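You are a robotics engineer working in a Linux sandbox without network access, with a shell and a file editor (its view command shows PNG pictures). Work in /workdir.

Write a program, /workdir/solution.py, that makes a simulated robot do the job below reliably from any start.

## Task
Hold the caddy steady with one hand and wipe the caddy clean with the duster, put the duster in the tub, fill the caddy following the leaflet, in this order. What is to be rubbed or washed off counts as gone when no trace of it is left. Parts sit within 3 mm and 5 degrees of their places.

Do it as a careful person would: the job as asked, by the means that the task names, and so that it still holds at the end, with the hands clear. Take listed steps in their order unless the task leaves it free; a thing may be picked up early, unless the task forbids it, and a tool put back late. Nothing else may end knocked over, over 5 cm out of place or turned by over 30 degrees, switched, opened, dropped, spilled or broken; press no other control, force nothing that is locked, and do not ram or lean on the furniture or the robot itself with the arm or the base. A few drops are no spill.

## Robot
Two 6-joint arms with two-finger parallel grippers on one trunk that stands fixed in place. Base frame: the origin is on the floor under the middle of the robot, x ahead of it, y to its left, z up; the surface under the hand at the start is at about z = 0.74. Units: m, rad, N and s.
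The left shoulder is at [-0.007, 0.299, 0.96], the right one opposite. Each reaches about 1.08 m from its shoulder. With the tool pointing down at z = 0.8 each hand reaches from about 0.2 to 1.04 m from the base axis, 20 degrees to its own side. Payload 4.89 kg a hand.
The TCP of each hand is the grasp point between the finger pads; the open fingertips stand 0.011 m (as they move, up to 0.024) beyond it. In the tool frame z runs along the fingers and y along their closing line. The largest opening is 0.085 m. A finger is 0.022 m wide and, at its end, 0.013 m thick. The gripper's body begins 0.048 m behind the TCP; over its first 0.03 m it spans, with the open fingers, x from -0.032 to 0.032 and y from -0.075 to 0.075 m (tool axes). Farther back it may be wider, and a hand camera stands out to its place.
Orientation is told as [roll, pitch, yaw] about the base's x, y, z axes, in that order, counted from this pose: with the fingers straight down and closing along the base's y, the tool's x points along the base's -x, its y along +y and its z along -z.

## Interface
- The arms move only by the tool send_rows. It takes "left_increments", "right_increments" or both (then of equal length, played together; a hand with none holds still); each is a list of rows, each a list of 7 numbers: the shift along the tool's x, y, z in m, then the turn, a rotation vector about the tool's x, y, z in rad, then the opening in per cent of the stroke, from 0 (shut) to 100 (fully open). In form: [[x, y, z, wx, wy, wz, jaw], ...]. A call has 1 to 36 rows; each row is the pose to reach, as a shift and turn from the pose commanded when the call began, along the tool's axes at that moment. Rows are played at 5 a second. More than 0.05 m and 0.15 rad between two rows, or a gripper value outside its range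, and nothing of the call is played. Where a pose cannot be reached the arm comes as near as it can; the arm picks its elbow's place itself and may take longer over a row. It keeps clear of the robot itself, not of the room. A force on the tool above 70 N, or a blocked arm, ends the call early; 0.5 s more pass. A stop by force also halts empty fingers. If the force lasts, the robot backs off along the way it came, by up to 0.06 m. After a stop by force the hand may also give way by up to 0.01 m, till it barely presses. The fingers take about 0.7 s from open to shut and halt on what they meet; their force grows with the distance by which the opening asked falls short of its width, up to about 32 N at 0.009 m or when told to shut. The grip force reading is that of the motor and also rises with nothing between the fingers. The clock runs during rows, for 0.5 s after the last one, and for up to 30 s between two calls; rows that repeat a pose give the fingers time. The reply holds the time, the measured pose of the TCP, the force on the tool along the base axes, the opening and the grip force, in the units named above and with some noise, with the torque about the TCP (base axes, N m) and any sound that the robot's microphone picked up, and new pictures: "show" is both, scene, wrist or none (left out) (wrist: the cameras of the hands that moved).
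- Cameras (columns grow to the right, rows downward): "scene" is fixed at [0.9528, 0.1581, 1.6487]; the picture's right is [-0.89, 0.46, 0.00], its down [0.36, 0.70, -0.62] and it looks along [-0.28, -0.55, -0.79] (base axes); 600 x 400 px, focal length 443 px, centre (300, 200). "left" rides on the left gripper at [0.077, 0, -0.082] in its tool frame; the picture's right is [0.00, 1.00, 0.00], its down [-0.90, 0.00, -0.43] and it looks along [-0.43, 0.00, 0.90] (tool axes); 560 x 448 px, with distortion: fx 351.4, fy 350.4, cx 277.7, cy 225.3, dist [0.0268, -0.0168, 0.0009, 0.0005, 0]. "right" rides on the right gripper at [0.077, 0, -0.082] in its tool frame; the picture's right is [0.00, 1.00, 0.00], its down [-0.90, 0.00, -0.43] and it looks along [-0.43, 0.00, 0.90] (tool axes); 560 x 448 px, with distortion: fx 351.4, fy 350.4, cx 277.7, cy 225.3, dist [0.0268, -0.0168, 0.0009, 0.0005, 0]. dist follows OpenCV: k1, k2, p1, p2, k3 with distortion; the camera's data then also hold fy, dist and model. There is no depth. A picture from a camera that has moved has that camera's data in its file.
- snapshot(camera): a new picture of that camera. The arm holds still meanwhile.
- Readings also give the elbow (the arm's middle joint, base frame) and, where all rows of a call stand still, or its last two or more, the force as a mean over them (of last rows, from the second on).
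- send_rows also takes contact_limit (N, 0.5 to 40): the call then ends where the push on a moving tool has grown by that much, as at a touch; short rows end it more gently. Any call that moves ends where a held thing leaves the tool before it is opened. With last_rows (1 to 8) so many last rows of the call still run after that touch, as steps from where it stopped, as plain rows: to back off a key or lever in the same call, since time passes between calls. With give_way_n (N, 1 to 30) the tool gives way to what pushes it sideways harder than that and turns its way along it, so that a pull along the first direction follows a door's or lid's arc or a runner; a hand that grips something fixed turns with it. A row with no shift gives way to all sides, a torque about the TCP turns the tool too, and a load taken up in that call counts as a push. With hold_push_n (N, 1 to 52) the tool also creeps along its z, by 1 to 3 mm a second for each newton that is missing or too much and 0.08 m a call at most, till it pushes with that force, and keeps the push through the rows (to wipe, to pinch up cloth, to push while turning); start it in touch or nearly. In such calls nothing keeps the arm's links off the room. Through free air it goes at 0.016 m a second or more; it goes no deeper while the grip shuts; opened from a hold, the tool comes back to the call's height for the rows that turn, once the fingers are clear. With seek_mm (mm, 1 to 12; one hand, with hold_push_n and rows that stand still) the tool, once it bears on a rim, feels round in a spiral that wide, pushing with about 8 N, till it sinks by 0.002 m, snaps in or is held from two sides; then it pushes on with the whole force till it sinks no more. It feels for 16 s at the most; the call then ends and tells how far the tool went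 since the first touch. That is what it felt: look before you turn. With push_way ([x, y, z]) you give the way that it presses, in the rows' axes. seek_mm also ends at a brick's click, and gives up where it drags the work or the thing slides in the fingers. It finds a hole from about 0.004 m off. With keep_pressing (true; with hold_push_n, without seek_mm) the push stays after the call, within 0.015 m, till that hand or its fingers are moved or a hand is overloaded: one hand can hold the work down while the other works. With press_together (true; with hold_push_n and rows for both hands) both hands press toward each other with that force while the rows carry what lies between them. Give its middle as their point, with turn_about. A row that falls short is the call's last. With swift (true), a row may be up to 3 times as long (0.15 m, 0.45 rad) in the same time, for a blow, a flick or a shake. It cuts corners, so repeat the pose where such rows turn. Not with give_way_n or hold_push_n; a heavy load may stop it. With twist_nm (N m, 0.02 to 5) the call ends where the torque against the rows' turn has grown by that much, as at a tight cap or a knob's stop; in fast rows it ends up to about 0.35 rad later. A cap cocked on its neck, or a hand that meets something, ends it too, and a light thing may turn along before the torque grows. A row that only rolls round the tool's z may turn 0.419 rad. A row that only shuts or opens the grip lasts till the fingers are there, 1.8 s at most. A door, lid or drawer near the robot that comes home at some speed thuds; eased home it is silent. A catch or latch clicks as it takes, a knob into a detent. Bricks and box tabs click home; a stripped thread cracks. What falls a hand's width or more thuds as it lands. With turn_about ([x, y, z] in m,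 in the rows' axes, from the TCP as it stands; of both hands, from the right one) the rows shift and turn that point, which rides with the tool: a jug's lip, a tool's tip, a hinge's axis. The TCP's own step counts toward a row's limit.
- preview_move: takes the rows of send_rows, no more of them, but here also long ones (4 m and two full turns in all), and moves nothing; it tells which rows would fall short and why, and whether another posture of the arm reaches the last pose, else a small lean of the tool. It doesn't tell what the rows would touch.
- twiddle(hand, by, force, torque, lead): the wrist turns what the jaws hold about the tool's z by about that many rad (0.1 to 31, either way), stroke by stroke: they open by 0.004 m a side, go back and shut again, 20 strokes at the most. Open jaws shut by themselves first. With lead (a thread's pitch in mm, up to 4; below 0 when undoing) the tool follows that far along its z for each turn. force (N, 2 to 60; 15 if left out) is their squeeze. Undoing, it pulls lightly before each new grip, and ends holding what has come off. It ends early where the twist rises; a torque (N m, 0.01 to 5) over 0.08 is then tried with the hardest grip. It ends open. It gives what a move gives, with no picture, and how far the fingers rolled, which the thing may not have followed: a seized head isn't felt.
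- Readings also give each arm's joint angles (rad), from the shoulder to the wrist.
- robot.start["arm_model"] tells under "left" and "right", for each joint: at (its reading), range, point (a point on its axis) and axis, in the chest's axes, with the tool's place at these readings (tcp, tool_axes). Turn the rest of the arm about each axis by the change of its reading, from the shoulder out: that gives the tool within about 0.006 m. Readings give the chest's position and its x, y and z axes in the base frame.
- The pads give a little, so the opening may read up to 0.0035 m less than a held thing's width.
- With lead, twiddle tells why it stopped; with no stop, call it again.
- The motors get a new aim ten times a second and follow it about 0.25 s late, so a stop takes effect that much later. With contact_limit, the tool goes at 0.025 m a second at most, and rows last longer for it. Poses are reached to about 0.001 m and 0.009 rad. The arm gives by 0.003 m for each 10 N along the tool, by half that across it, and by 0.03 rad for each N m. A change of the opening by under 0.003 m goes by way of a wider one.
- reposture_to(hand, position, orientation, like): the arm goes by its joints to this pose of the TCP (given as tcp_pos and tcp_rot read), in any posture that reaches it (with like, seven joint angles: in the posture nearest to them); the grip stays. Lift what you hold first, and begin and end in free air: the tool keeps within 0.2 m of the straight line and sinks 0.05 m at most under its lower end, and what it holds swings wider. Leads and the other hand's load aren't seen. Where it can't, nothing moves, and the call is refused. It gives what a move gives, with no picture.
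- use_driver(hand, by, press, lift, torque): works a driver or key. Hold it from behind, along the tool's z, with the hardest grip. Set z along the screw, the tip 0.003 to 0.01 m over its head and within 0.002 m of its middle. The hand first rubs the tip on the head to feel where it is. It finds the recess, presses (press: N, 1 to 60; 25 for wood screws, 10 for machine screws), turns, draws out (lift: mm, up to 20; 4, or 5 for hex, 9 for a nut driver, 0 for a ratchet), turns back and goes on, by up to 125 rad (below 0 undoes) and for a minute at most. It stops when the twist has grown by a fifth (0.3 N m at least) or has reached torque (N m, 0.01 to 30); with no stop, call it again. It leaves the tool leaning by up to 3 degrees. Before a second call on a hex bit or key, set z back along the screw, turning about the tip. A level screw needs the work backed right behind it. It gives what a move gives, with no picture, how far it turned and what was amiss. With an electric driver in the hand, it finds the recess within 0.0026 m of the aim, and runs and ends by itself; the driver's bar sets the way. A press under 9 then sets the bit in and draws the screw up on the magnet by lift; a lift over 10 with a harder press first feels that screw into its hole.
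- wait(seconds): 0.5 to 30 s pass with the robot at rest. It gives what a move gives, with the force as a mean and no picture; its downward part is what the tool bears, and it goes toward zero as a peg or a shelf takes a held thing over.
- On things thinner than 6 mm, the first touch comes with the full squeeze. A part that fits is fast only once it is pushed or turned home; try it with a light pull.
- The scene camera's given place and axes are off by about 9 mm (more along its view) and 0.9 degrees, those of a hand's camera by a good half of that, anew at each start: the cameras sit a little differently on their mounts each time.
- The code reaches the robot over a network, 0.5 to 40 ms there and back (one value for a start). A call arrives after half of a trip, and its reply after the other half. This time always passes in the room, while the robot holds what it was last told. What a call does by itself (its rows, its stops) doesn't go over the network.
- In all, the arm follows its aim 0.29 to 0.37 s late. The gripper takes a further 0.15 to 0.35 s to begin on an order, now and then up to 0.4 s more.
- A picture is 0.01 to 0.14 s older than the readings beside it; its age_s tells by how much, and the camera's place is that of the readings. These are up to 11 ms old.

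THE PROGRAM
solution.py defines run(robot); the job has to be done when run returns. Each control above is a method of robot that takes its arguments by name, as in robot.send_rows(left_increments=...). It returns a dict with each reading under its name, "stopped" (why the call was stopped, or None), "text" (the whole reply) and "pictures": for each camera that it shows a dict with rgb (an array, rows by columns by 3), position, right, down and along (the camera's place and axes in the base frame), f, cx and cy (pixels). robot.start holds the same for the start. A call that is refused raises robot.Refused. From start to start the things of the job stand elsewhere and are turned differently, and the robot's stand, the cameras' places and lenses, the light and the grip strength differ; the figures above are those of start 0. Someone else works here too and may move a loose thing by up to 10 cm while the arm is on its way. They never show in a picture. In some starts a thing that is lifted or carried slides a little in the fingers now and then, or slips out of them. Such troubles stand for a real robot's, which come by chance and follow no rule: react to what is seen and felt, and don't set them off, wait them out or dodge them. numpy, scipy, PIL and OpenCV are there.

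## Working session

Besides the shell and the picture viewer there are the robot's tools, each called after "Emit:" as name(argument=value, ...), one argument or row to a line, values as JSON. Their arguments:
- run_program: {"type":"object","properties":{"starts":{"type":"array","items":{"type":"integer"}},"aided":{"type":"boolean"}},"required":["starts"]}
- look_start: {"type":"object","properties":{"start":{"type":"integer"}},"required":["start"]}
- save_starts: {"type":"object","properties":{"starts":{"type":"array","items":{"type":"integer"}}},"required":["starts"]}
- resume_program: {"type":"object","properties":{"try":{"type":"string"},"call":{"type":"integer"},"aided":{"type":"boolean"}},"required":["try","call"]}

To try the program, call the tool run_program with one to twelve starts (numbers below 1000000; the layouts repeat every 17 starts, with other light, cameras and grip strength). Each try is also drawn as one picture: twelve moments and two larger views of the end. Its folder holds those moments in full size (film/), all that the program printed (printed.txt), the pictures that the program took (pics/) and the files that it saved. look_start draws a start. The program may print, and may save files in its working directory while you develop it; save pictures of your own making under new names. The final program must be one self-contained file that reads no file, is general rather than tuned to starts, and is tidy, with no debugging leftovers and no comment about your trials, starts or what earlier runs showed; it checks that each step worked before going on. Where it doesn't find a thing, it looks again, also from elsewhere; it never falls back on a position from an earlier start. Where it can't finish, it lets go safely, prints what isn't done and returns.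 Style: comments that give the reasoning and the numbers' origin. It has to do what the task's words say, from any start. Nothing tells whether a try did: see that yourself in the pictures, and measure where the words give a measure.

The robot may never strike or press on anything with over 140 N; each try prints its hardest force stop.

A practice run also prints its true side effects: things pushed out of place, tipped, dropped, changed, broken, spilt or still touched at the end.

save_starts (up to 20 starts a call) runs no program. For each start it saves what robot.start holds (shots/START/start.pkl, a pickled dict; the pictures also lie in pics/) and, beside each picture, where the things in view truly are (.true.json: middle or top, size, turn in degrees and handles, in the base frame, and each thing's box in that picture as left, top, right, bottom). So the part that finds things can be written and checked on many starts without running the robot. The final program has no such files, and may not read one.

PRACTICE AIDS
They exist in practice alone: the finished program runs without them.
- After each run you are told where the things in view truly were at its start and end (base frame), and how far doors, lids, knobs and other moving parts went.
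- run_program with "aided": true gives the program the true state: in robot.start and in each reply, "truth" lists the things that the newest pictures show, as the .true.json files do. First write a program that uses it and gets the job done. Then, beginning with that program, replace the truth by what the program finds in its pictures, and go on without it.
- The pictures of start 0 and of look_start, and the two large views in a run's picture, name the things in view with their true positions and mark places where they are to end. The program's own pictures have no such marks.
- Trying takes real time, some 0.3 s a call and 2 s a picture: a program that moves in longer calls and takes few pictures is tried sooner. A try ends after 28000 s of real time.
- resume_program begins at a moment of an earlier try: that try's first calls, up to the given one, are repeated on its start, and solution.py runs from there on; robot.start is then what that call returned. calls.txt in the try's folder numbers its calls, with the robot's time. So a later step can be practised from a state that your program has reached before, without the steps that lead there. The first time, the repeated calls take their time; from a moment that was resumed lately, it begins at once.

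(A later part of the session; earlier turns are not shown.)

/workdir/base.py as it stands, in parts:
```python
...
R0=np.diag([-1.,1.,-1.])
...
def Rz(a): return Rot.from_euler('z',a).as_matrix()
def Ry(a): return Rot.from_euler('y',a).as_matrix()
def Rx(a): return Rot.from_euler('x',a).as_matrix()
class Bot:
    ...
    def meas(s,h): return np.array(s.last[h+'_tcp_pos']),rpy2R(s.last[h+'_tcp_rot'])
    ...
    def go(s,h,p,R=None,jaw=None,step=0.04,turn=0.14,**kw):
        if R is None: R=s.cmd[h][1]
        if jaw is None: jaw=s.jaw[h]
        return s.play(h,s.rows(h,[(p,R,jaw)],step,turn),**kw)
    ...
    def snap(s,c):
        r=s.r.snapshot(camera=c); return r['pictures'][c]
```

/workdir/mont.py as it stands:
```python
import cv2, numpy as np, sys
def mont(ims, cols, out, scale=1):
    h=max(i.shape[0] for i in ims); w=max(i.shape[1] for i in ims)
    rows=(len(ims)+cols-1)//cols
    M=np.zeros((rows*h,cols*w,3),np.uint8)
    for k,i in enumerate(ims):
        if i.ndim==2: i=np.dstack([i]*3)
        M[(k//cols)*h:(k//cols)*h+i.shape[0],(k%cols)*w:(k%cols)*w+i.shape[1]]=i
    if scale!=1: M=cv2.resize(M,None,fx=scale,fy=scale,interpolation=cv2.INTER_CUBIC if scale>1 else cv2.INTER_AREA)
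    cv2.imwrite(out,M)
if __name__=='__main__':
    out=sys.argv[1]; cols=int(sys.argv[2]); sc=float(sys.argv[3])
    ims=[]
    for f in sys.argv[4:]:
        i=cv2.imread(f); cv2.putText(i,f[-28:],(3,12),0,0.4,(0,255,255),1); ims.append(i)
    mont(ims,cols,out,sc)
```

View /workdir/my/a.png

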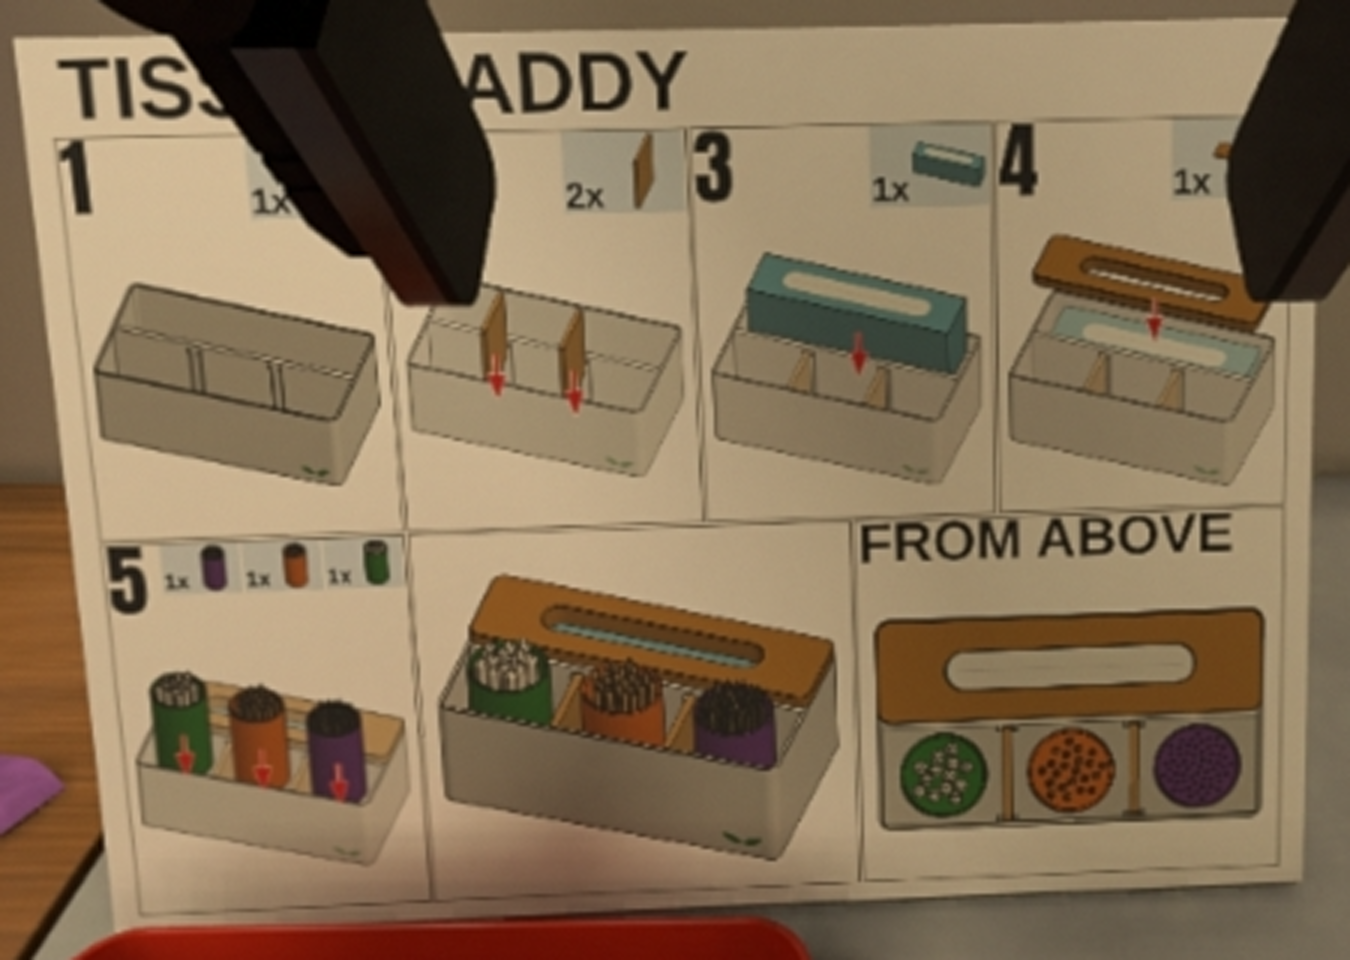

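```bash
cd /workdir; cat > e1.py <<'E'
def run(robot):
    b=Bot(robot)
    T={t['name']:t for t in robot.start['truth']}
    c=np.array(T['caddy']['centre']); cy=np.radians(T['caddy']['yaw']+90)
    D=[]
    def rec(h,tag):
        a=b.meas(h)[0]
        b.last=robot.wait(seconds=0.6)
        pic=b.snap(h)
        print(tag,'cmd-meas',((b.cmd[h][0]-a)*1e3).round(1),((b.cmd[h][0]-b.meas(h)[0])*1e3).round(1),Rot.from_matrix(b.cmd[h][1]@b.meas(h)[1].T).as_rotvec().round(4),b.last[h+'_joint angles'])
        D.append(dict(tag=tag,h=h,pic=pic,read={k:v for k,v in b.last.items() if k not in('pictures','truth')}))
    def look(h,tgt,dist,pitch,yaw=0,roll=0,tag=''):
        R=Rz(yaw)@Rx(roll)@Ry(pitch)@R0
        along=R@np.array([-.43,0,.903]); along=along+0.12*R@np.array([.9,0,.43]); cam=np.array(tgt)-along*dist
        p=cam-R@np.array([.077,0,-.082])
        b.go(h,p,R); rec(h,tag)
    ct=c+[0,0,.04]
    L='left'
    look(L,ct,0.25,0.32,0,tag='cad')
    look(L,ct,0.22,0.0,0,tag='cad')
    look(L,ct,0.22,0.6,0,tag='cad')
    look(L,ct,0.25,0.3,0,0.4,tag='cad')
    look(L,ct,0.25,0.3,0,-0.4,tag='cad')
    look(L,ct,0.3,0.32,-1.57,tag='cad')
    look(L,ct,0.28,-0.2,-1.57,tag='cad')
    look(L,ct,0.25,0.32,-2.9,tag='cad')
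    look(L,ct,0.22,-0.1,-2.9,tag='cad')
    look(L,ct,0.3,0.32,-1.57,tag='cad')
    look(L,ct,0.3,0.32,0,tag='cad')
    look(L,ct,0.3,0.32,1.57,tag='cad')
    look(L,ct,0.28,-0.2,1.57,tag='cad')
    look(L,ct,0.3,0.32,0,tag='cad')
    s=ct+Rz(cy)@[-0.03,0.037,0]
    look(L,s,0.155,0.32,0,tag='slot')
    look(L,s,0.16,-0.1,0,tag='slot')
    look(L,s,0.16,0.7,0,tag='slot')
    look(L,[0.92,0.45,0.78],0.3,0.1,0,tag='tub')
    look(L,[0.724,0.524,0.75],0.3,0.3,0,tag='dus')
    look(L,[0.724,0.524,0.75],0.3,-0.4,1.2,tag='dus')
    b.go(L,[0.55,0.45,1.05],R0)
    Rr='right'
    look(Rr,[0.73,-0.035,0.78],0.3,0.32,0,tag='tray')
    look(Rr,[0.73,-0.035,0.78],0.25,-0.3,0,tag='tray')
    look(Rr,[0.69,-0.035,0.76],0.22,-0.85,0,tag='tray')
    look(Rr,[0.73,-0.035,0.78],0.3,0.32,1.57,tag='tray')
    look(Rr,[0.70,-0.08,0.76],0.25,-0.7,1.57,tag='tray')
    look(Rr,[0.9,-0.035,0.81],0.25,-0.3,0,tag='pots')
    look(Rr,[0.9,-0.035,0.81],0.25,-0.2,0.8,tag='pots')
    look(Rr,[0.9,-0.1,0.80],0.25,-0.6,1.2,tag='pots')
    b.go(Rr,[0.8,-0.1,1.0],Ry(-0.3)@Rz(1.57)@R0)
    b.go(Rr,[0.92,-0.06,0.93],Ry(-0.45)@Rz(3.1)@R0); rec(Rr,'pots')
    b.go(Rr,[0.98,-0.078,0.91],Ry(-0.55)@Rz(3.1)@R0); rec(Rr,'pots')
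    b.go(Rr,[0.97,0.0,0.91],Ry(-0.55)@Rz(3.1)@R0); rec(Rr,'pots')
    b.go(Rr,[0.7,-0.2,1.0],Rz(1.57)@R0)
    # fingertip extension
    b.go(Rr,[0.68,-0.32,0.80],R0)
    for j in (100,80,60,40,20,0):
        b.go(Rr,[0.68,-0.32,0.772],jaw=j); b.last=robot.wait(seconds=1.0)
        r=b.go(Rr,[0.68,-0.32,0.745],step=0.002,contact_limit=3)
        print(j,r['right_width'],r['right_tcp_pos'],r['right_wrist_force'],r['right_gripper_force'],r['t'])
        r=robot.wait(seconds=0.5); print('   ',r['right_tcp_pos'],r['right_wrist_force'])
        b.last=r; b.cmd[Rr]=b.meas(Rr)
        b.go(Rr,[0.68,-0.32,0.775],R0)
    # the gripper seen by the other hand
    b.go(Rr,[0.6,-0.1,1.0],R0,jaw=65)
    b.go(L,[0.6,0.3,1.05],Rz(-1.57)@R0)
    look(L,[0.6,-0.1,1.07],0.35,-1.25,-1.57,tag='grip'); print(b.meas(Rr))
    b.go(Rr,[0.6,-0.1,1.0],Rz(1.57)@R0); rec(L,'grip')
    pickle.dump(D,open('D.pkl','wb'))
E
cat base.py e1.py > solution.py
```

```text
(no output)
```

Emit:
run_program(
  starts=[4],
  aided=true,
)

```text
start 4: the program ran to its end; ended at 173 s after 135 calls; force stops 0; side effects: none; picture: runs/004_start4/film.png
truly, at the start (base frame, m): caddy middle [0.758, 0.244, 0.781], turned -84.0 degrees; duster middle [0.724, 0.524, 0.747]; duster tub top [0.959, 0.438, 0.744], turned -90.0 degrees; pocket divider middle [0.953, 0.008, 0.783], turned -90.0 degrees; pocket divider middle [0.953, -0.078, 0.783], turned -90.0 degrees; tissue pack middle [0.777, -0.035, 0.778], turned -90.0 degrees; slotted lid middle [0.686, -0.035, 0.76], turned -90.0 degrees; sugar pot middle [0.877, -0.123, 0.797], turned -90.0 degrees; stirrer pot middle [0.877, 0.053, 0.797], turned -90.0 degrees; toothpick pot middle [0.877, -0.035, 0.797], turned -90.0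 degrees
truly, at the end (base frame, m): caddy middle [0.758, 0.244, 0.781], turned -84.0 degrees; duster middle [0.724, 0.524, 0.747]; duster tub top [0.959, 0.438, 0.744], turned -90.0 degrees; pocket divider middle [0.953, 0.008, 0.783], turned -90.0 degrees; pocket divider middle [0.953, -0.078, 0.783], turned -90.0 degrees; tissue pack middle [0.777, -0.035, 0.778], turned -90.0 degrees; slotted lid middle [0.686, -0.035, 0.76], turned -90.0 degrees; sugar pot middle [0.877, -0.123, 0.797], turned -90.0 degrees; stirrer pot middle [0.877, 0.053, 0.797], turned -90.0 degrees; toothpick pot middle [0.877, -0.035, 0.797], turned -90.0 degrees; tissue tray middle [0.73, -0.035, 0.746], turned -90.0 degrees; pot tray middle [0.905, -0.035, 0.75], turned -90.0 degrees
5, -1.176]
pots cmd-meas [ 3.9  4.9 -1.1] [ 4.  5. -1.] [-0.0034  0.0026  0.0047] [0.279, 0.962, 0.0, 0.859, 2.258, 1.689, -2.843]
pots cmd-meas [ 3.7  5.1 -1.4] [ 3.6  5.  -1. ] [-0.002   0.0036  0.0045] [0.246, 1.103, 0.0, 0.689, 2.332, 1.7, -2.883]
pots cmd-meas [ 3.8  5.3 -3.2] [ 3.8  4.7 -3.2] [-0.002   0.0036  0.0045] [0.337, 1.204, 0.0, 0.476, 2.21, 1.747, -2.805]
STOP stopped in row 13 (right hand): the force on the tool changed by as much as was asked; the commanded pose now lies on the row's line, as far along as the tool got
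100 0.0849 [0.6773, -0.3239, 0.751] [-0.4, -0.8, 0.1] 0.4 122.5
    [0.6762, -0.3242, 0.7512] [0.6, -0.9, -0.8]
STOP stopped in row 10 (right hand): the force on the tool changed by as much as was asked; the commanded pose now lies on the row's line, as far along as the tool got
80 0.0685 [0.6817, -0.3202, 0.7567] [0.3, -0.7, -0.1] 0.2 129.8
    [0.6806, -0.3193, 0.7566] [0.4, 0.1, 0.4]
STOP stopped in row 8 (right hand): the force on the tool changed by as much as was asked; the commanded pose now lies on the row's line, as far along as the tool got
60 0.0513 [0.6798, -0.3207, 0.761] [-0.7, -0.4, 0.2] 0.1 136.7
    [0.6798, -0.3207, 0.761] [0.4, 1.1, 0.6]
STOP stopped in row 7 (right hand): the force on the tool changed by as much as was asked; the commanded pose now lies on the row's line, as far along as the tool got
40 0.0345 [0.6806, -0.3195, 0.7629] [-0.2, 0.6, 0.7] 0.2 143.4
    [0.6806, -0.3195, 0.7629] [-0.6, 0.3, -0.2]
STOP stopped in row 7 (right hand): the force on the tool changed by as much as was asked; the commanded pose now lies on the row's line, as far along as the tool got
20 0.017 [0.6792, -0.3199, 0.7641] [-0.4, 0.6, 0.6] 0.1 150.0
    [0.6792, -0.3199, 0.7641] [-0.4, 0.2, -0.7]
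STOP stopped in row 6 (right hand): the force on the tool changed by as much as was asked; the commanded pose now lies on the row's line, as far along as the tool got
0 0.0 [0.6801, -0.3205, 0.7639] [-0.8, 0.3, -0.1] 24.1 156.6
    [0.6802, -0.3205, 0.7639] [-0.4, -1.1, -0.6]
grip cmd-meas [43.3 -1.2 29.8] [43.4 -1.2 30.1] [0.0027 0.1507 0.0004] [-0.201, 0.068, 0.0, 1.984, 1.623, 0.347, -2.183]
(array([ 0.5988, -0.0997,  1.    ]), array([[-9.99979500e-01,  4.99997917e-03,  3.99993933e-03],
       [ 4.99993917e-03,  9.99987500e-01, -1.99998633e-05],
       [-3.99998933e-03,  0.00000000e+00, -9.99992000e-01]]))
grip cmd-meas [43.4 -1.2 30.1] [43.5 -1.3 30.1] [0.0027 0.1507 0.0004] [-0.201, 0.068, 0.0, 1.984, 1.623, 0.347, -2.183]
```

```bash
cd /workdir; ls runs runs/004*; cat runs/004*/printed.txt
```

```text
runs:
002_start1
003_start1
004_start4

runs/004_start4:
D.pkl
calls.txt
film
film.png
pics
printed.txt
solution.py
cad cmd-meas [ 0.5 -0.5 -0.8] [-0.4 -1.2 -0.1] [ 0.0028 -0.001   0.0001] [0.049, 0.935, 0.0, 0.585, 1.199, 1.553, 0.045]
cad cmd-meas [-0.7 -0.6 -0.7] [-0.9 -0.6 -1. ] [0.004 0.004 0.002] [0.058, 0.599, 0.0, 1.281, 1.883, 1.567, 0.056]
cad cmd-meas [18.4  0.  -8. ] [18.5  0.  -7.9] [0.0029 0.152  0.0025] [0.049, 1.19, 0.0, 0.19, 0.932, 1.548, 0.04]
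cad cmd-meas [23.5 -0.9 -1.3] [23.6 -0.7 -0.2] [0.0011 0.1478 0.0031] [0.241, 0.869, 0.0, 0.771, 1.379, 1.899, 0.372]
cad cmd-meas [22.2  0.9 -0.9] [21.9  0.6 -0.5] [-0.002   0.153   0.0032] [-0.14, 0.677, 0.0, 1.119, 1.571, 1.22, -0.274]
cad cmd-meas [30.9 -0.3  7.4] [30.9 -0.3  7.3] [-0.0021  0.1519 -0.0017] [0.248, 0.508, 0.0, 1.312, 1.885, 1.92, -1.307]
cad cmd-meas [27.5  1.8  6.7] [27.5  1.8  6.7] [-0.0008  0.1471  0.0014] [-0.086, 0.387, 0.0, 1.545, 2.063, 1.36, -1.656]
cad cmd-meas [24.4  1.5 12.5] [24.4  1.5 12.6] [ 0.0008  0.153  -0.0028] [0.136, 0.332, 0.0, 1.871, 2.651, 1.707, -2.786]
cad cmd-meas [21.6  0.9  3.9] [21.7  0.9  4.2] [-0.0014  0.153   0.0021] [0.052, 0.527, 0.0, 1.428, 2.012, 1.552, -2.85]
cad cmd-meas [31.9 -0.1  6.5] [32.  -0.1  6.5] [0.0004 0.153  0.0044] [0.248, 0.504, 0.0, 1.318, 1.89, 1.918, -1.312]
cad cmd-meas [32.1  1.  -1.1] [32.1  1.1 -1. ] [-0.0027  0.151   0.0037] [0.058, 0.691, 0.0, 0.906, 1.428, 1.564, 0.054]
cad cmd-meas [31.8 -0.   6.6] [31.7  0.2  6.7] [9.00e-04 1.51e-01 1.00e-04] [-0.127, 0.36, 0.0, 1.541, 2.009, 1.232, 1.436]
cad cmd-meas [28.6 -0.3  5.9] [28.8  0.2  5.8] [0.0009 0.152  0.0016] [0.213, 0.497, 0.0, 1.374, 1.977, 1.798, 1.784]
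cad cmd-meas [32.6 -0.2  0.4] [33.1  0.   0.5] [0.0013 0.149  0.0037] [0.056, 0.688, 0.0, 0.915, 1.431, 1.56, 0.051]
slot cmd-meas [11.  -0.6  3.2] [10.8 -0.8  3.3] [0.0013 0.149  0.0037] [0.01, 0.726, 0.0, 1.239, 1.796, 1.567, 0.005]
slot cmd-meas [12.8 -1.   8.1] [12.7 -0.7  8.3] [-0.0027  0.149   0.0035] [0.014, 0.499, 0.0, 1.724, 2.473, 1.576, 0.009]
slot cmd-meas [ 8.4 -0.3 -1.7] [ 8.3 -0.5 -0.9] [-0.0023  0.148   0.0038] [0.01, 1.079, 0.0, 0.6, 1.127, 1.569, 0.007]
tub cmd-meas [ 30.   -0.8 -19.6] [ 29.9  -0.9 -19.8] [-0.0018  0.151   0.003 ] [-0.202, 0.84, 0.0, 0.737, 1.627, 1.562, -0.206]
dus cmd-meas [20.6 -0.3  4.6] [20.5 -0.2  4.5] [-0.002   0.153   0.0004] [-0.328, 0.602, 0.0, 1.257, 1.719, 1.62, -0.326]
dus cmd-meas [16.7  0.4 15.6] [16.6  0.7 15.2] [0.0019 0.1492 0.0009] [-0.108, 0.353, 0.0, 1.948, 2.641, 1.906, 1.061]
tray cmd-meas [4.7 1.9 0.4] [5.  2.9 0.7] [-0.0029  0.006  -0.0011] [0.298, 1.206, 0.0, 0.031, 0.937, 1.478, 0.283]
tray cmd-meas [4.2 4.4 0.8] [4.1 4.5 1. ] [-0.0038  0.005  -0.0032] [0.407, 0.529, 0.0, 1.569, 2.379, 1.686, 0.387]
tray cmd-meas [3.9 3.9 1.4] [3.8 3.9 1.3] [-0.0013  0.005   0.0015] [0.565, 0.672, 0.0, 2.037, 3.48, 1.988, 0.396]
tray cmd-meas [ 6.2  4.5 -1. ] [ 6.   4.4 -0.4] [0.001  0.0047 0.0044] [0.487, 0.892, 0.0, 0.684, 1.424, 1.854, -1.056]
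tray cmd-meas [ 3.8  3.  -0. ] [3.6 3.4 0.4] [-0.003   0.0084  0.0041] [-0.091, 0.557, 0.0, 1.714, 2.204, 0.869, -1.684]
pots cmd-meas [4.3 3.5 0.7] [4.3 3.7 0.3] [-0.0048  0.005  -0.0015] [0.323, 0.845, 0.0, 0.935, 2.073, 1.662, 0.309]
pots cmd-meas [ 4.4  4.3 -0.4] [ 4.2  4.4 -0.8] [-0.0016  0.007   0.0028] [0.232, 0.929, 0.0, 0.724, 1.829, 1.464, -0.557]
pots cmd-meas [ 4.3  4.8 -1.4] [ 4.5  4.  -0.5] [-0.0017  0.0068 -0.    ] [-0.042, 0.759, 0.0, 1.241, 2.227, 1.005, -1.176]
pots cmd-meas [ 3.9  4.9 -1.1] [ 4.  5. -1.] [-0.0034  0.0026  0.0047] [0.279, 0.962, 0.0, 0.859, 2.258, 1.689, -2.843]
pots cmd-meas [ 3.7  5.1 -1.4] [ 3.6  5.  -1. ] [-0.002   0.0036  0.0045] [0.246, 1.103, 0.0, 0.689, 2.332, 1.7, -2.883]
pots cmd-meas [ 3.8  5.3 -3.2] [ 3.8  4.7 -3.2] [-0.002   0.0036  0.0045] [0.337, 1.204, 0.0, 0.476, 2.21, 1.747, -2.805]
STOP stopped in row 13 (right hand): the force on the tool changed by as much as was asked; the commanded pose now lies on the row's line, as far along as the tool got
100 0.0849 [0.6773, -0.3239, 0.751] [-0.4, -0.8, 0.1] 0.4 122.5
    [0.6762, -0.3242, 0.7512] [0.6, -0.9, -0.8]
STOP stopped in row 10 (right hand): the force on the tool changed by as much as was asked; the commanded pose now lies on the row's line, as far along as the tool got
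80 0.0685 [0.6817, -0.3202, 0.7567] [0.3, -0.7, -0.1] 0.2 129.8
    [0.6806, -0.3193, 0.7566] [0.4, 0.1, 0.4]
STOP stopped in row 8 (right hand): the force on the tool changed by as much as was asked; the commanded pose now lies on the row's line, as far along as the tool got
60 0.0513 [0.6798, -0.3207, 0.761] [-0.7, -0.4, 0.2] 0.1 136.7
    [0.6798, -0.3207, 0.761] [0.4, 1.1, 0.6]
STOP stopped in row 7 (right hand): the force on the tool changed by as much as was asked; the commanded pose now lies on the row's line, as far along as the tool got
40 0.0345 [0.6806, -0.3195, 0.7629] [-0.2, 0.6, 0.7] 0.2 143.4
    [0.6806, -0.3195, 0.7629] [-0.6, 0.3, -0.2]
STOP stopped in row 7 (right hand): the force on the tool changed by as much as was asked; the commanded pose now lies on the row's line, as far along as the tool got
20 0.017 [0.6792, -0.3199, 0.7641] [-0.4, 0.6, 0.6] 0.1 150.0
    [0.6792, -0.3199, 0.7641] [-0.4, 0.2, -0.7]
STOP stopped in row 6 (right hand): the force on the tool changed by as much as was asked; the commanded pose now lies on the row's line, as far along as the tool got
0 0.0 [0.6801, -0.3205, 0.7639] [-0.8, 0.3, -0.1] 24.1 156.6
    [0.6802, -0.3205, 0.7639] [-0.4, -1.1, -0.6]
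grip cmd-meas [43.3 -1.2 29.8] [43.4 -1.2 30.1] [0.0027 0.1507 0.0004] [-0.201, 0.068, 0.0, 1.984, 1.623, 0.347, -2.183]
(array([ 0.5988, -0.0997,  1.    ]), array([[-9.99979500e-01,  4.99997917e-03,  3.99993933e-03],
       [ 4.99993917e-03,  9.99987500e-01, -1.99998633e-05],
       [-3.99998933e-03,  0.00000000e+00, -9.99992000e-01]]))
grip cmd-meas [43.4 -1.2 30.1] [43.5 -1.3 30.1] [0.0027 0.1507 0.0004] [-0.201, 0.068, 0.0, 1.984, 1.623, 0.347, -2.183]
```

```bash
cd /workdir; cat > dm.py <<'E'
import pickle,sys,cv2
from mont import mont
D=pickle.load(open(sys.argv[1],'rb')); out=sys.argv[2]; cols=int(sys.argv[3]); sc=float(sys.argv[4])
idx=eval(sys.argv[5]) if len(sys.argv)>5 else range(len(D))
ims=[]
for k in idx:
    i=D[k]['pic']['rgb'][:,:,::-1].copy(); cv2.putText(i,f"{k} {D[k]['tag']}",(3,14),0,0.5,(0,255,255),1); ims.append(i)
mont(ims,cols,out,sc)
E
python3 dm.py runs/004_start4/D.pkl my/a.png 4 0.9 'range(16)'; python3 dm.py runs/004_start4/D.pkl my/b.png 4 0.9 'range(17,33)'
```

```text
(no output)
```

View /workdir/my/a.png

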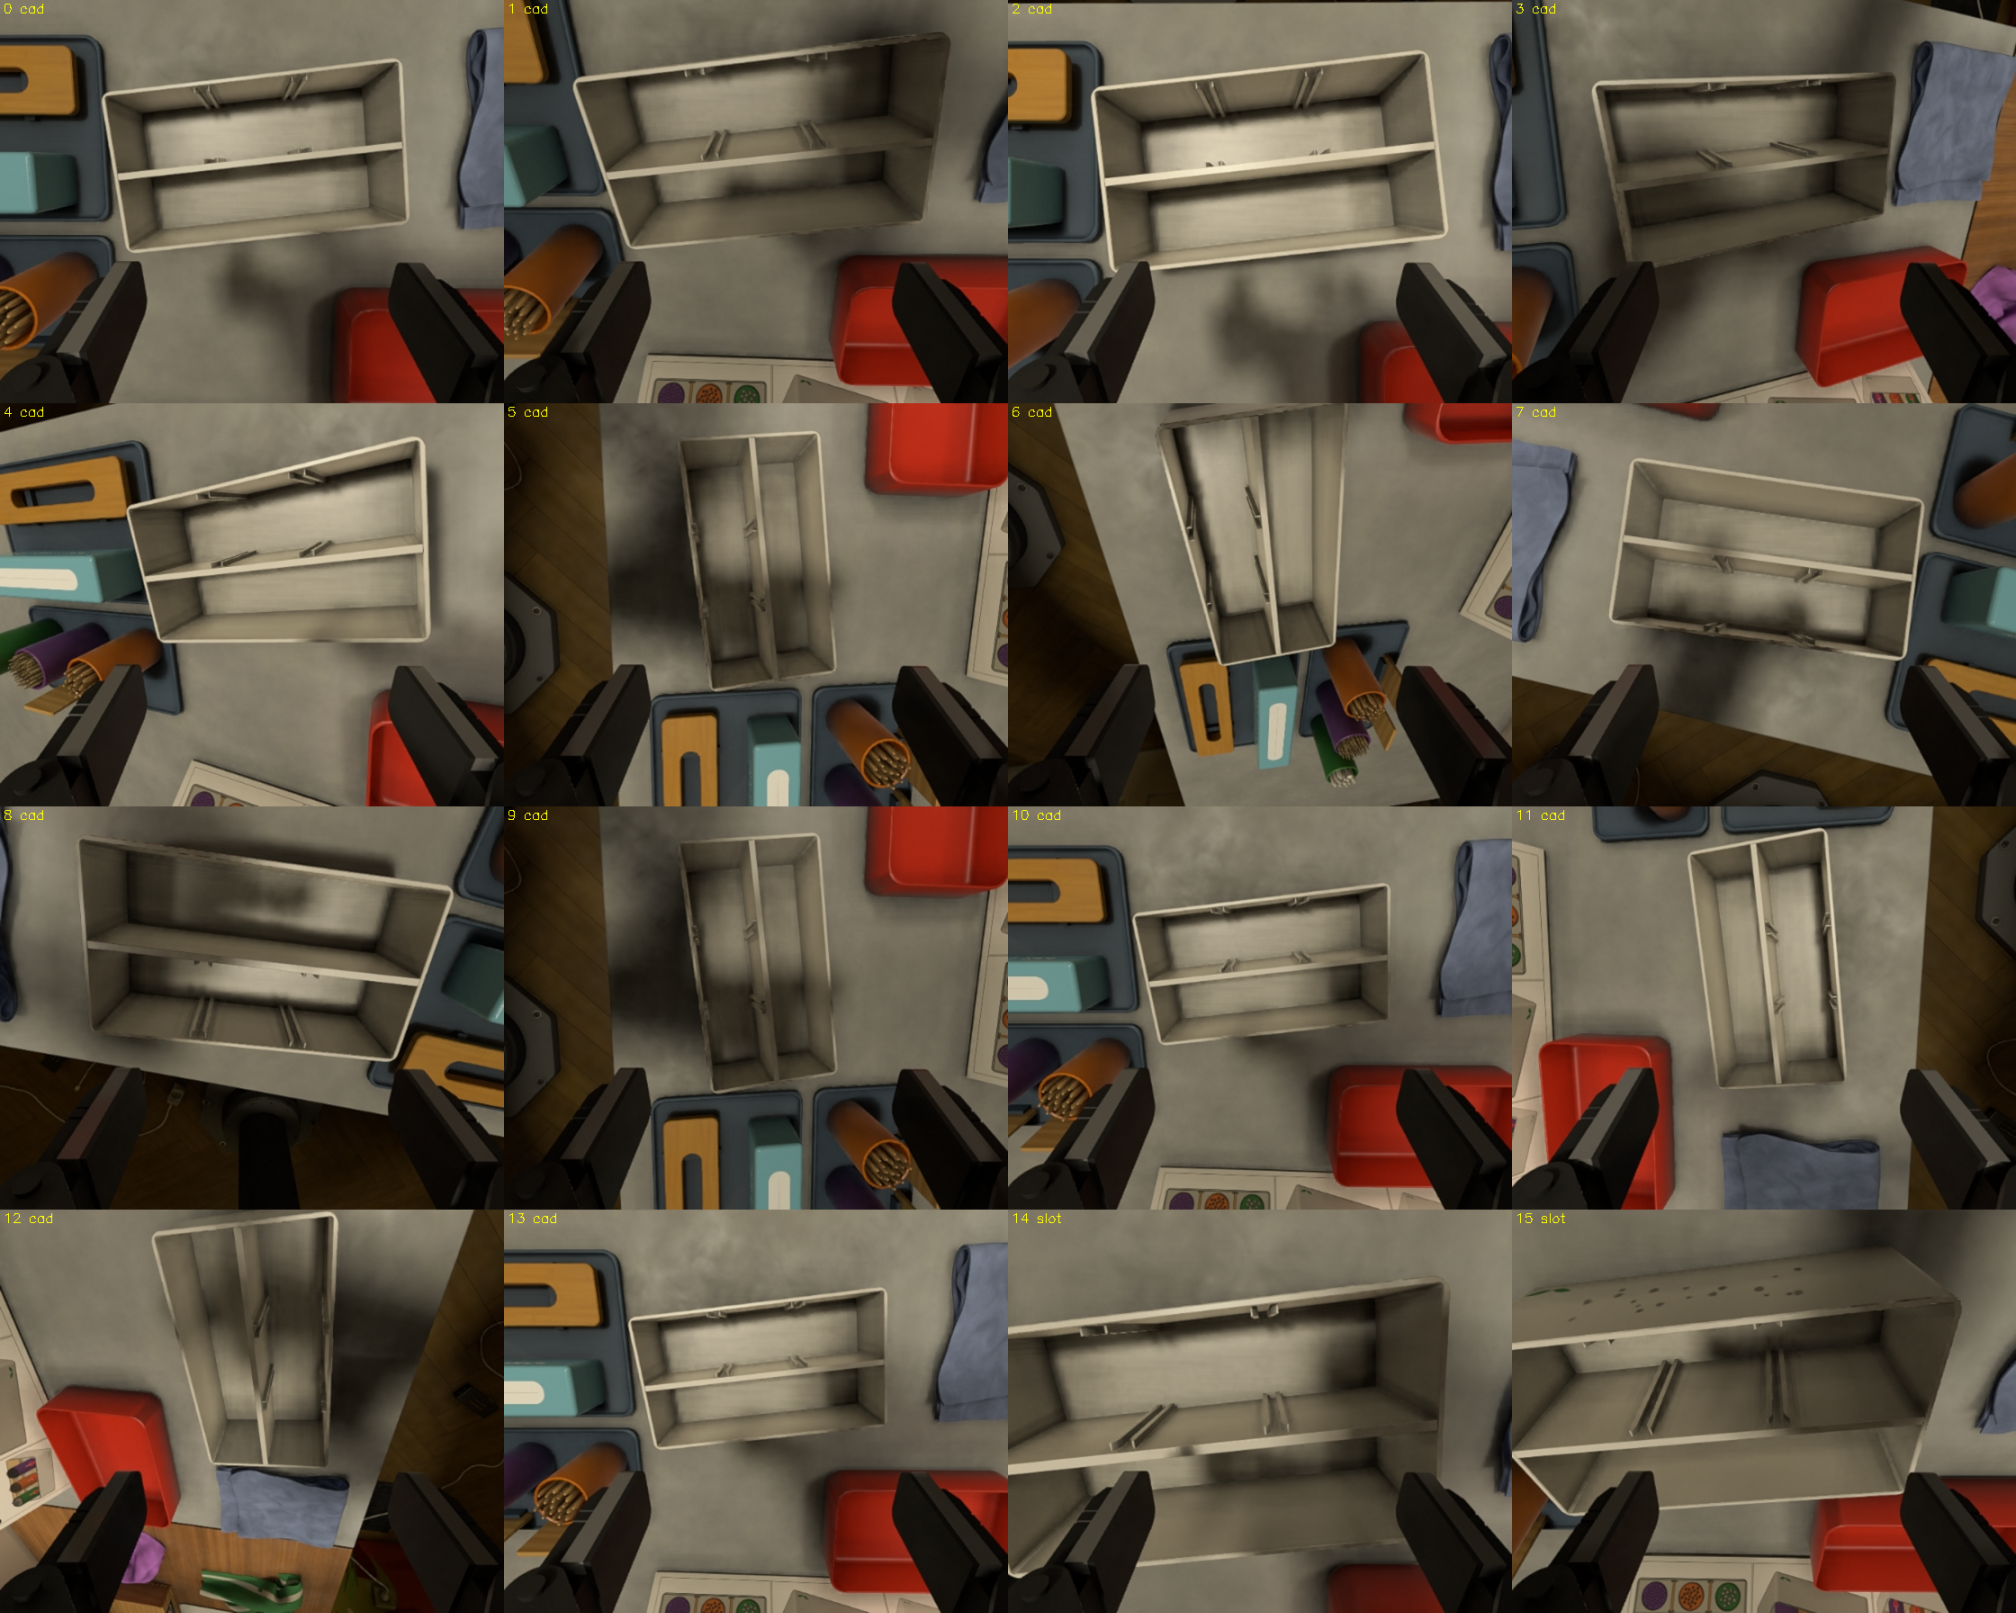

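View /workdir/my/b.png

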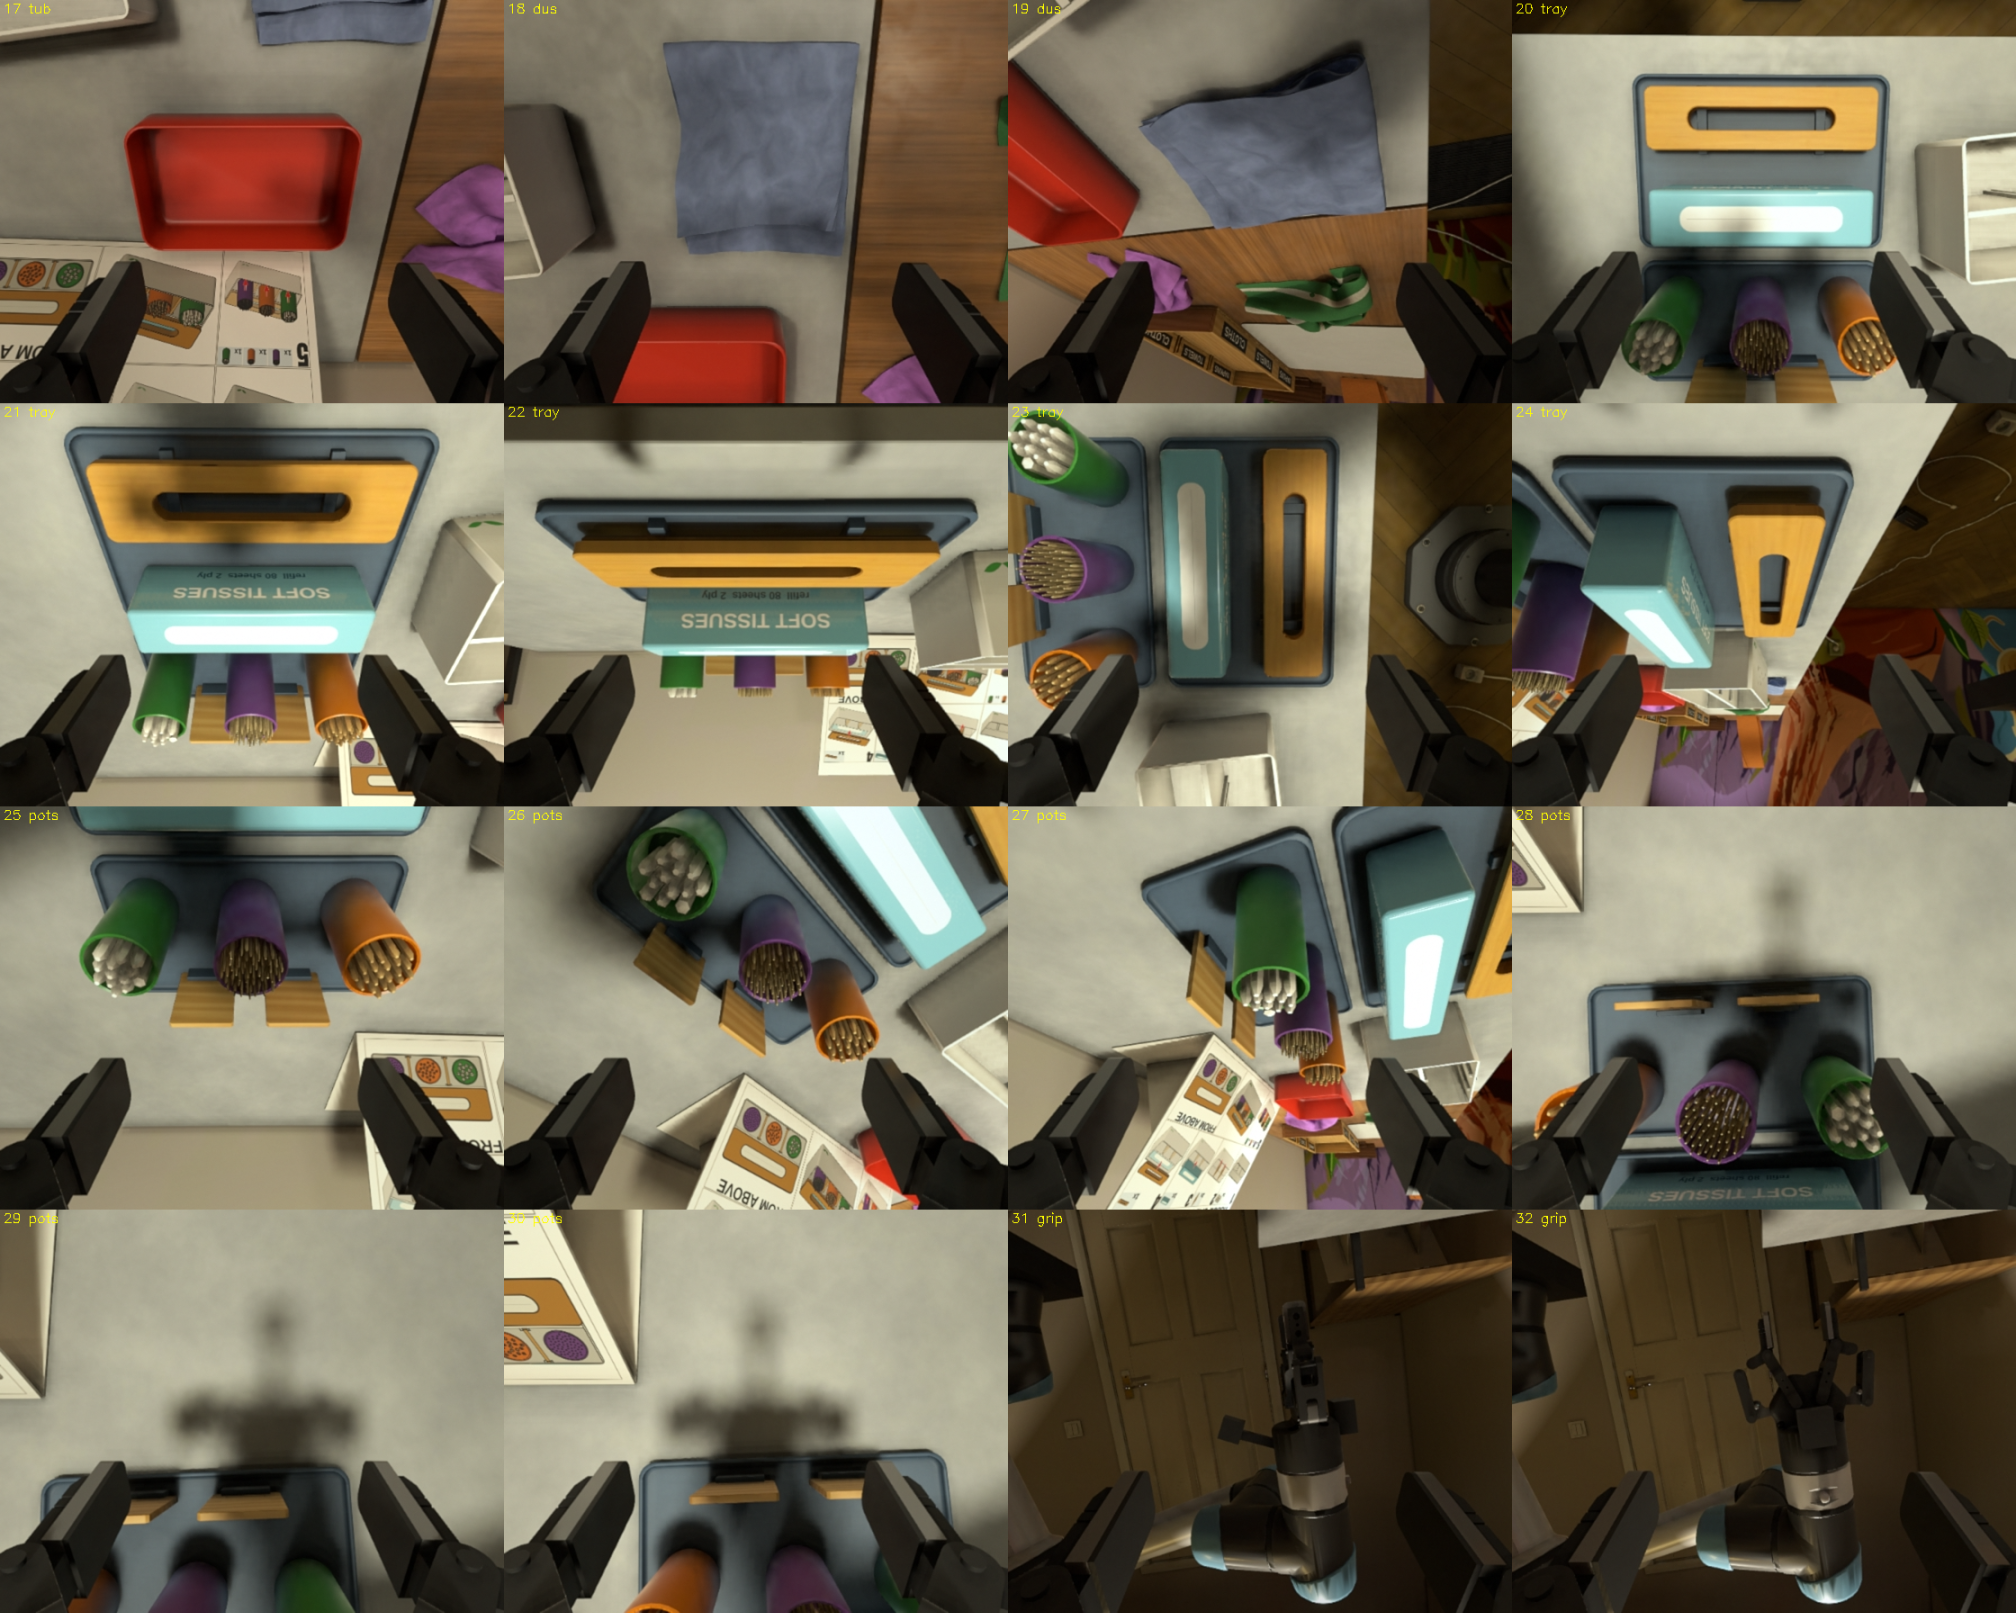

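```bash
cd /workdir; cat > geo.py <<'E'
import numpy as np, cv2, pickle
from scipy.spatial.transform import Rotation as Rot
from scipy.optimize import least_squares
from scipy.ndimage import map_coordinates, gaussian_filter1d
from base import Rz
class View:
    def __init__(s,pic,name):
        s.name=name; s.rgb=pic['rgb']; s.p=np.array(pic['position'],float)
        M=np.array([pic['right'],pic['down'],pic['along']],float).T
        u,_,vt=np.linalg.svd(M); s.R=u@vt
        s.f=np.array([pic['f'],pic.get('fy',pic['f'])]); s.c=np.array([pic['cx'],pic['cy']]); s.d=np.array(pic.get('dist',np.zeros(5)),float)
        s.img=np.log(s.rgb.astype(np.float32)+12)
    def pose(s,k):
        return s.p+s.R@k[:3], s.R@Rot.from_rotvec(k[3:6]).as_matrix()
    def proj(s,P,k):
        p,R=s.pose(k); Q=(P-p)@R; x=Q[...,0]/Q[...,2]; y=Q[...,1]/Q[...,2]
        r=x*x+y*y; d=s.d; g=1+d[0]*r+d[1]*r*r
        f=s.f*(1+k[6]) if len(k)>6 else s.f
        c=s.c+(k[7:9] if len(k)>7 else 0)
        return np.stack([x*g+2*d[2]*x*y+d[3]*(r+2*x*x),y*g+d[2]*(r+2*y*y)+2*d[3]*x*y],-1)*f+c
    def ray(s,uv,k):
        K=np.array([[s.f[0],0,s.c[0]],[0,s.f[1],s.c[1]],[0,0,1]])
        n=cv2.undistortPoints(np.array(uv,float).reshape(-1,1,2),K,s.d).reshape(-1,2)
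        p,R=s.pose(k); return p,np.c_[n,np.ones(len(n))]@R.T
def ortho(v,k,c,th,z,hx,hy,res):
    X,Y=np.meshgrid(np.arange(-hx,hx,res),np.arange(hy,-hy,-res),indexing='ij'); X=X[::-1]
    P=np.stack([X,Y,0*X],-1)@Rz(th).T+[c[0],c[1],z]
    uv=v.proj(P,k).astype(np.float32)
    return cv2.remap(v.rgb,uv[...,0],uv[...,1],cv2.INTER_CUBIC)
def line(a,b,n,out):
    a=np.array(a,float);b=np.array(b,float); t=np.linspace(0,1,n)[:,None]
    P=a+(b-a)*t; T=np.tile((b-a)/np.linalg.norm(b-a),(n,1)); return np.c_[P,T,np.tile(out,(n,1))]
def measure(v,k,P,T,N,rng,pol=0,thr=0.02):
    uv=v.proj(P,k); t=v.proj(P+T*1e-3,k)-uv; t/=np.linalg.norm(t,axis=1)[:,None]
    n=np.c_[-t[:,1],t[:,0]]; n*=np.sign(np.sum(n*(v.proj(P+N*1e-3,k)-uv),1))[:,None]
    s=np.arange(-rng-3,rng+3.01,0.5); a=np.arange(-2,3)*1.2
    G=uv[:,None,None]+n[:,None,None]*s[None,:,None,None]+t[:,None,None]*a[None,None,:,None]
    G=G.reshape(len(P),-1,2).astype(np.float32)
    pr=cv2.remap(v.img,G[...,0],G[...,1],cv2.INTER_CUBIC).reshape(len(P),len(s),5,3).mean(2)
    g=gaussian_filter1d(pr,1.2,axis=1,order=1)*2
    m=-g.mean(2)*pol if pol else np.sqrt((g**2).mean(2))
    pk=np.zeros_like(m,bool); pk[:,1:-1]=(m[:,1:-1]>m[:,:-2])&(m[:,1:-1]>=m[:,2:]); pk&=np.abs(s)<=rng
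    sc=np.where(pk&(m>thr),np.minimum(m,0.15)*np.exp(-0.5*(s/(0.7*rng))**2),0); i=sc.argmax(1); r=np.arange(len(P)); ok=sc[r,i]>0
    i=np.clip(i,1,len(s)-2); a,b,c=m[r,i-1],m[r,i],m[r,i+1]
    d=s[i]+0.5*0.5*(a-c)/np.minimum(a-2*b+c,-1e-9)
    h,w=v.img.shape[:2]; ok&=(uv[:,0]>rng+4)&(uv[:,0]<w-rng-5)&(uv[:,1]>rng+4)&(uv[:,1]<h-rng-5)
    ok&=~((uv[:,1]>280)&(np.abs(uv[:,0]-280)>105))
    return uv+n*np.where(ok,d,0)[:,None],n,ok
def fit(views,model,x0,free,prior,rngs=(10,6,4,2.5,2,1.5),pol=0,thr=0.02):
    x=dict(x0); names=list(free)
    def cal(x,v): return np.array([x.get(v.name[0]+str(i),0.) for i in range(9)])
    for rng in rngs:
        M=[]
        for v in views:
            E=model(x,v.pose(cal(x,v))[0]); M.append(measure(v,cal(x,v),E[:,:3],E[:,3:6],E[:,6:9],rng,pol,thr))
            if E.shape[1]>9: M[-1][2][:]&=E[:,9]>0
        def res(z,full=False):
            y=dict(x); y.update(zip(names,z)); out=[]
            for v,(q,n,ok) in zip(views,M):
                E=model(y,v.pose(cal(y,v))[0]); out.append(np.sum((v.proj(E[ok,:3],cal(y,v))-q[ok])*n[ok],1))
            if full: return out
            return np.concatenate(out+[[(y[k]-x0.get(k,0))/s*0.3 for k,s in prior.items()]])
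        r=least_squares(res,[x.get(k,0.) for k in names],loss='cauchy',f_scale=max(0.3,rng/5),x_scale='jac',max_nfev=15)
        x.update(zip(names,r.x))
    R=res(r.x,True); print('rms',[f'{np.median(np.abs(e))*1.48:.2f}/{len(e)}' for e in R if len(e)])
    C=np.linalg.pinv(r.jac.T@r.jac)*0.3**2
    print(' '.join(f'{k}={x[k]*1e3:.2f}({np.sqrt(C[i,i])*1e3:.2f})' for i,k in enumerate(names)))
    return x,cal
def place(E,x,pre=''):
    R=Rz(x[pre+'th']); E=E.copy(); E[:,:3]=E[:,:3]@R.T+[x[pre+'x'],x[pre+'y'],0]; E[:,3:6]=E[:,3:6]@R.T; E[:,6:9]=E[:,6:9]@R.T; return E
def rect(x0,x1,y0,y1,z,m,nx,ny,sg=1):
    return np.vstack([line([x0,y0+m,z],[x0,y1-m,z],ny,[-sg,0,0]),line([x1,y0+m,z],[x1,y1-m,z],ny,[sg,0,0]),line([x0+m,y0,z],[x1-m,y0,z],nx,[0,-sg,0]),line([x0+m,y1,z],[x1-m,y1,z],nx,[0,sg,0])])
def draw(v,k,P,sc=2):
    im=cv2.resize(v.rgb[:,:,::-1],None,fx=sc,fy=sc,interpolation=cv2.INTER_CUBIC)
    for u in (v.proj(P,k)+0.5)*sc-0.5:
        if np.all(np.abs(u)<3000): cv2.circle(im,(int(round(u[0]*16)),int(round(u[1]*16))),14,(0,0,255),-1,cv2.LINE_AA,4)
    return im
E
cat > m1.py <<'E'
from geo import *
from mont import mont
D=pickle.load(open('runs/004_start4/D.pkl','rb'))
V=[View(d['pic'],d['h']) for d in D]
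def cad(x,c):
    z=x['z']
    E=np.vstack([rect(-x['w'],x['w'],-x['l'],x['l'],z,0.01,12,24),rect(-x['w']+x['t'],x['m0'],-x['l']+x['t'],x['l']-x['t'],z,0.008,6,24,-1),rect(x['m1'],x['w']-x['t'],-x['l']+x['t'],x['l']-x['t'],z,0.008,6,24,-1)])
    return place(E,x)
x0=dict(x=0.758,y=0.244,th=np.radians(6),z=0.822,w=0.0625,l=0.112,t=0.003,m0=0.0,m1=0.005)
K=['l%d'%i for i in range(6)]
pr={k:(0.005 if i<3 else 0.01) for i,k in enumerate(K)}
x,cal=fit(V[:17],cad,x0,['x','y','th']+K,pr,pol=1,thr=0.01,rngs=(12,8,6,4))
x,cal=fit(V[:17],cad,x,['x','y','th','z','w','l','t','m0','m1']+K,{},pol=1,thr=0.01,rngs=(4,3,2,2))
x,cal=fit(V[:17],cad,x,['x','y','th','z','w','l','t','m0','m1']+K+['l6','l7','l8'],{},pol=1,thr=0.01,rngs=(2,2))
pickle.dump(x,open('my/xl.pkl','wb'))
mont([draw(V[i],cal(x,V[i]),cad(x,0)[:,:3]) for i in (2,5,14,16)],2,'my/a.png',0.8)
E
time python3 m1.py
```

```text
rms ['0.63/189', '0.98/182', '1.18/183', '1.70/166', '0.81/191', '0.69/189', '0.53/175', '0.55/182', '0.81/182', '0.62/186', '0.46/186', '0.50/190', '0.68/177', '0.37/188', '1.31/104', '0.86/121', '2.31/111']
x=757.74(0.01) y=244.36(0.01) th=115.64(0.61) l0=-6.26(0.09) l1=2.39(0.04) l2=5.95(0.02) l3=-1.83(0.16) l4=-1.19(0.34) l5=-5.87(0.57)
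rms ['0.19/189', '0.37/168', '0.23/184', '0.43/138', '0.26/188', '0.32/176', '0.28/174', '0.31/174', '0.56/179', '0.24/177', '0.25/182', '0.25/190', '0.23/170', '0.37/184', '0.73/99', '0.57/114', '0.39/111']
x=757.91(0.01) y=244.41(0.01) th=114.78(0.64) z=821.20(0.03) w=62.45(0.03) l=111.98(0.05) t=2.88(0.01) m0=-1.52(0.02) m1=3.65(0.02) l0=-6.44(0.09) l1=1.80(0.05) l2=6.77(0.11) l3=-3.18(0.18) l4=-0.55(0.34) l5=-5.20(0.60)
rms ['0.20/189', '0.31/167', '0.25/183', '0.41/135', '0.28/188', '0.30/176', '0.31/174', '0.24/174', '0.56/179', '0.22/177', '0.21/182', '0.24/190', '0.22/169', '0.28/184', '0.60/97', '0.55/114', '0.35/111']
x=757.93(0.01) y=244.39(0.01) th=112.99(0.65) z=821.33(0.03) w=62.87(0.05) l=112.69(0.08) t=2.91(0.01) m0=-1.52(0.02) m1=3.67(0.02) l0=-6.10(0.09) l1=1.57(0.05) l2=6.67(0.10) l3=-0.87(0.44) l4=-2.71(0.45) l5=-3.78(0.61) l6=-6.21(0.71) l7=-251.66(125.97) l8=-1487.01(185.70)
real	0m22.893s
user	0m29.234s
sys	0m0.719s
```

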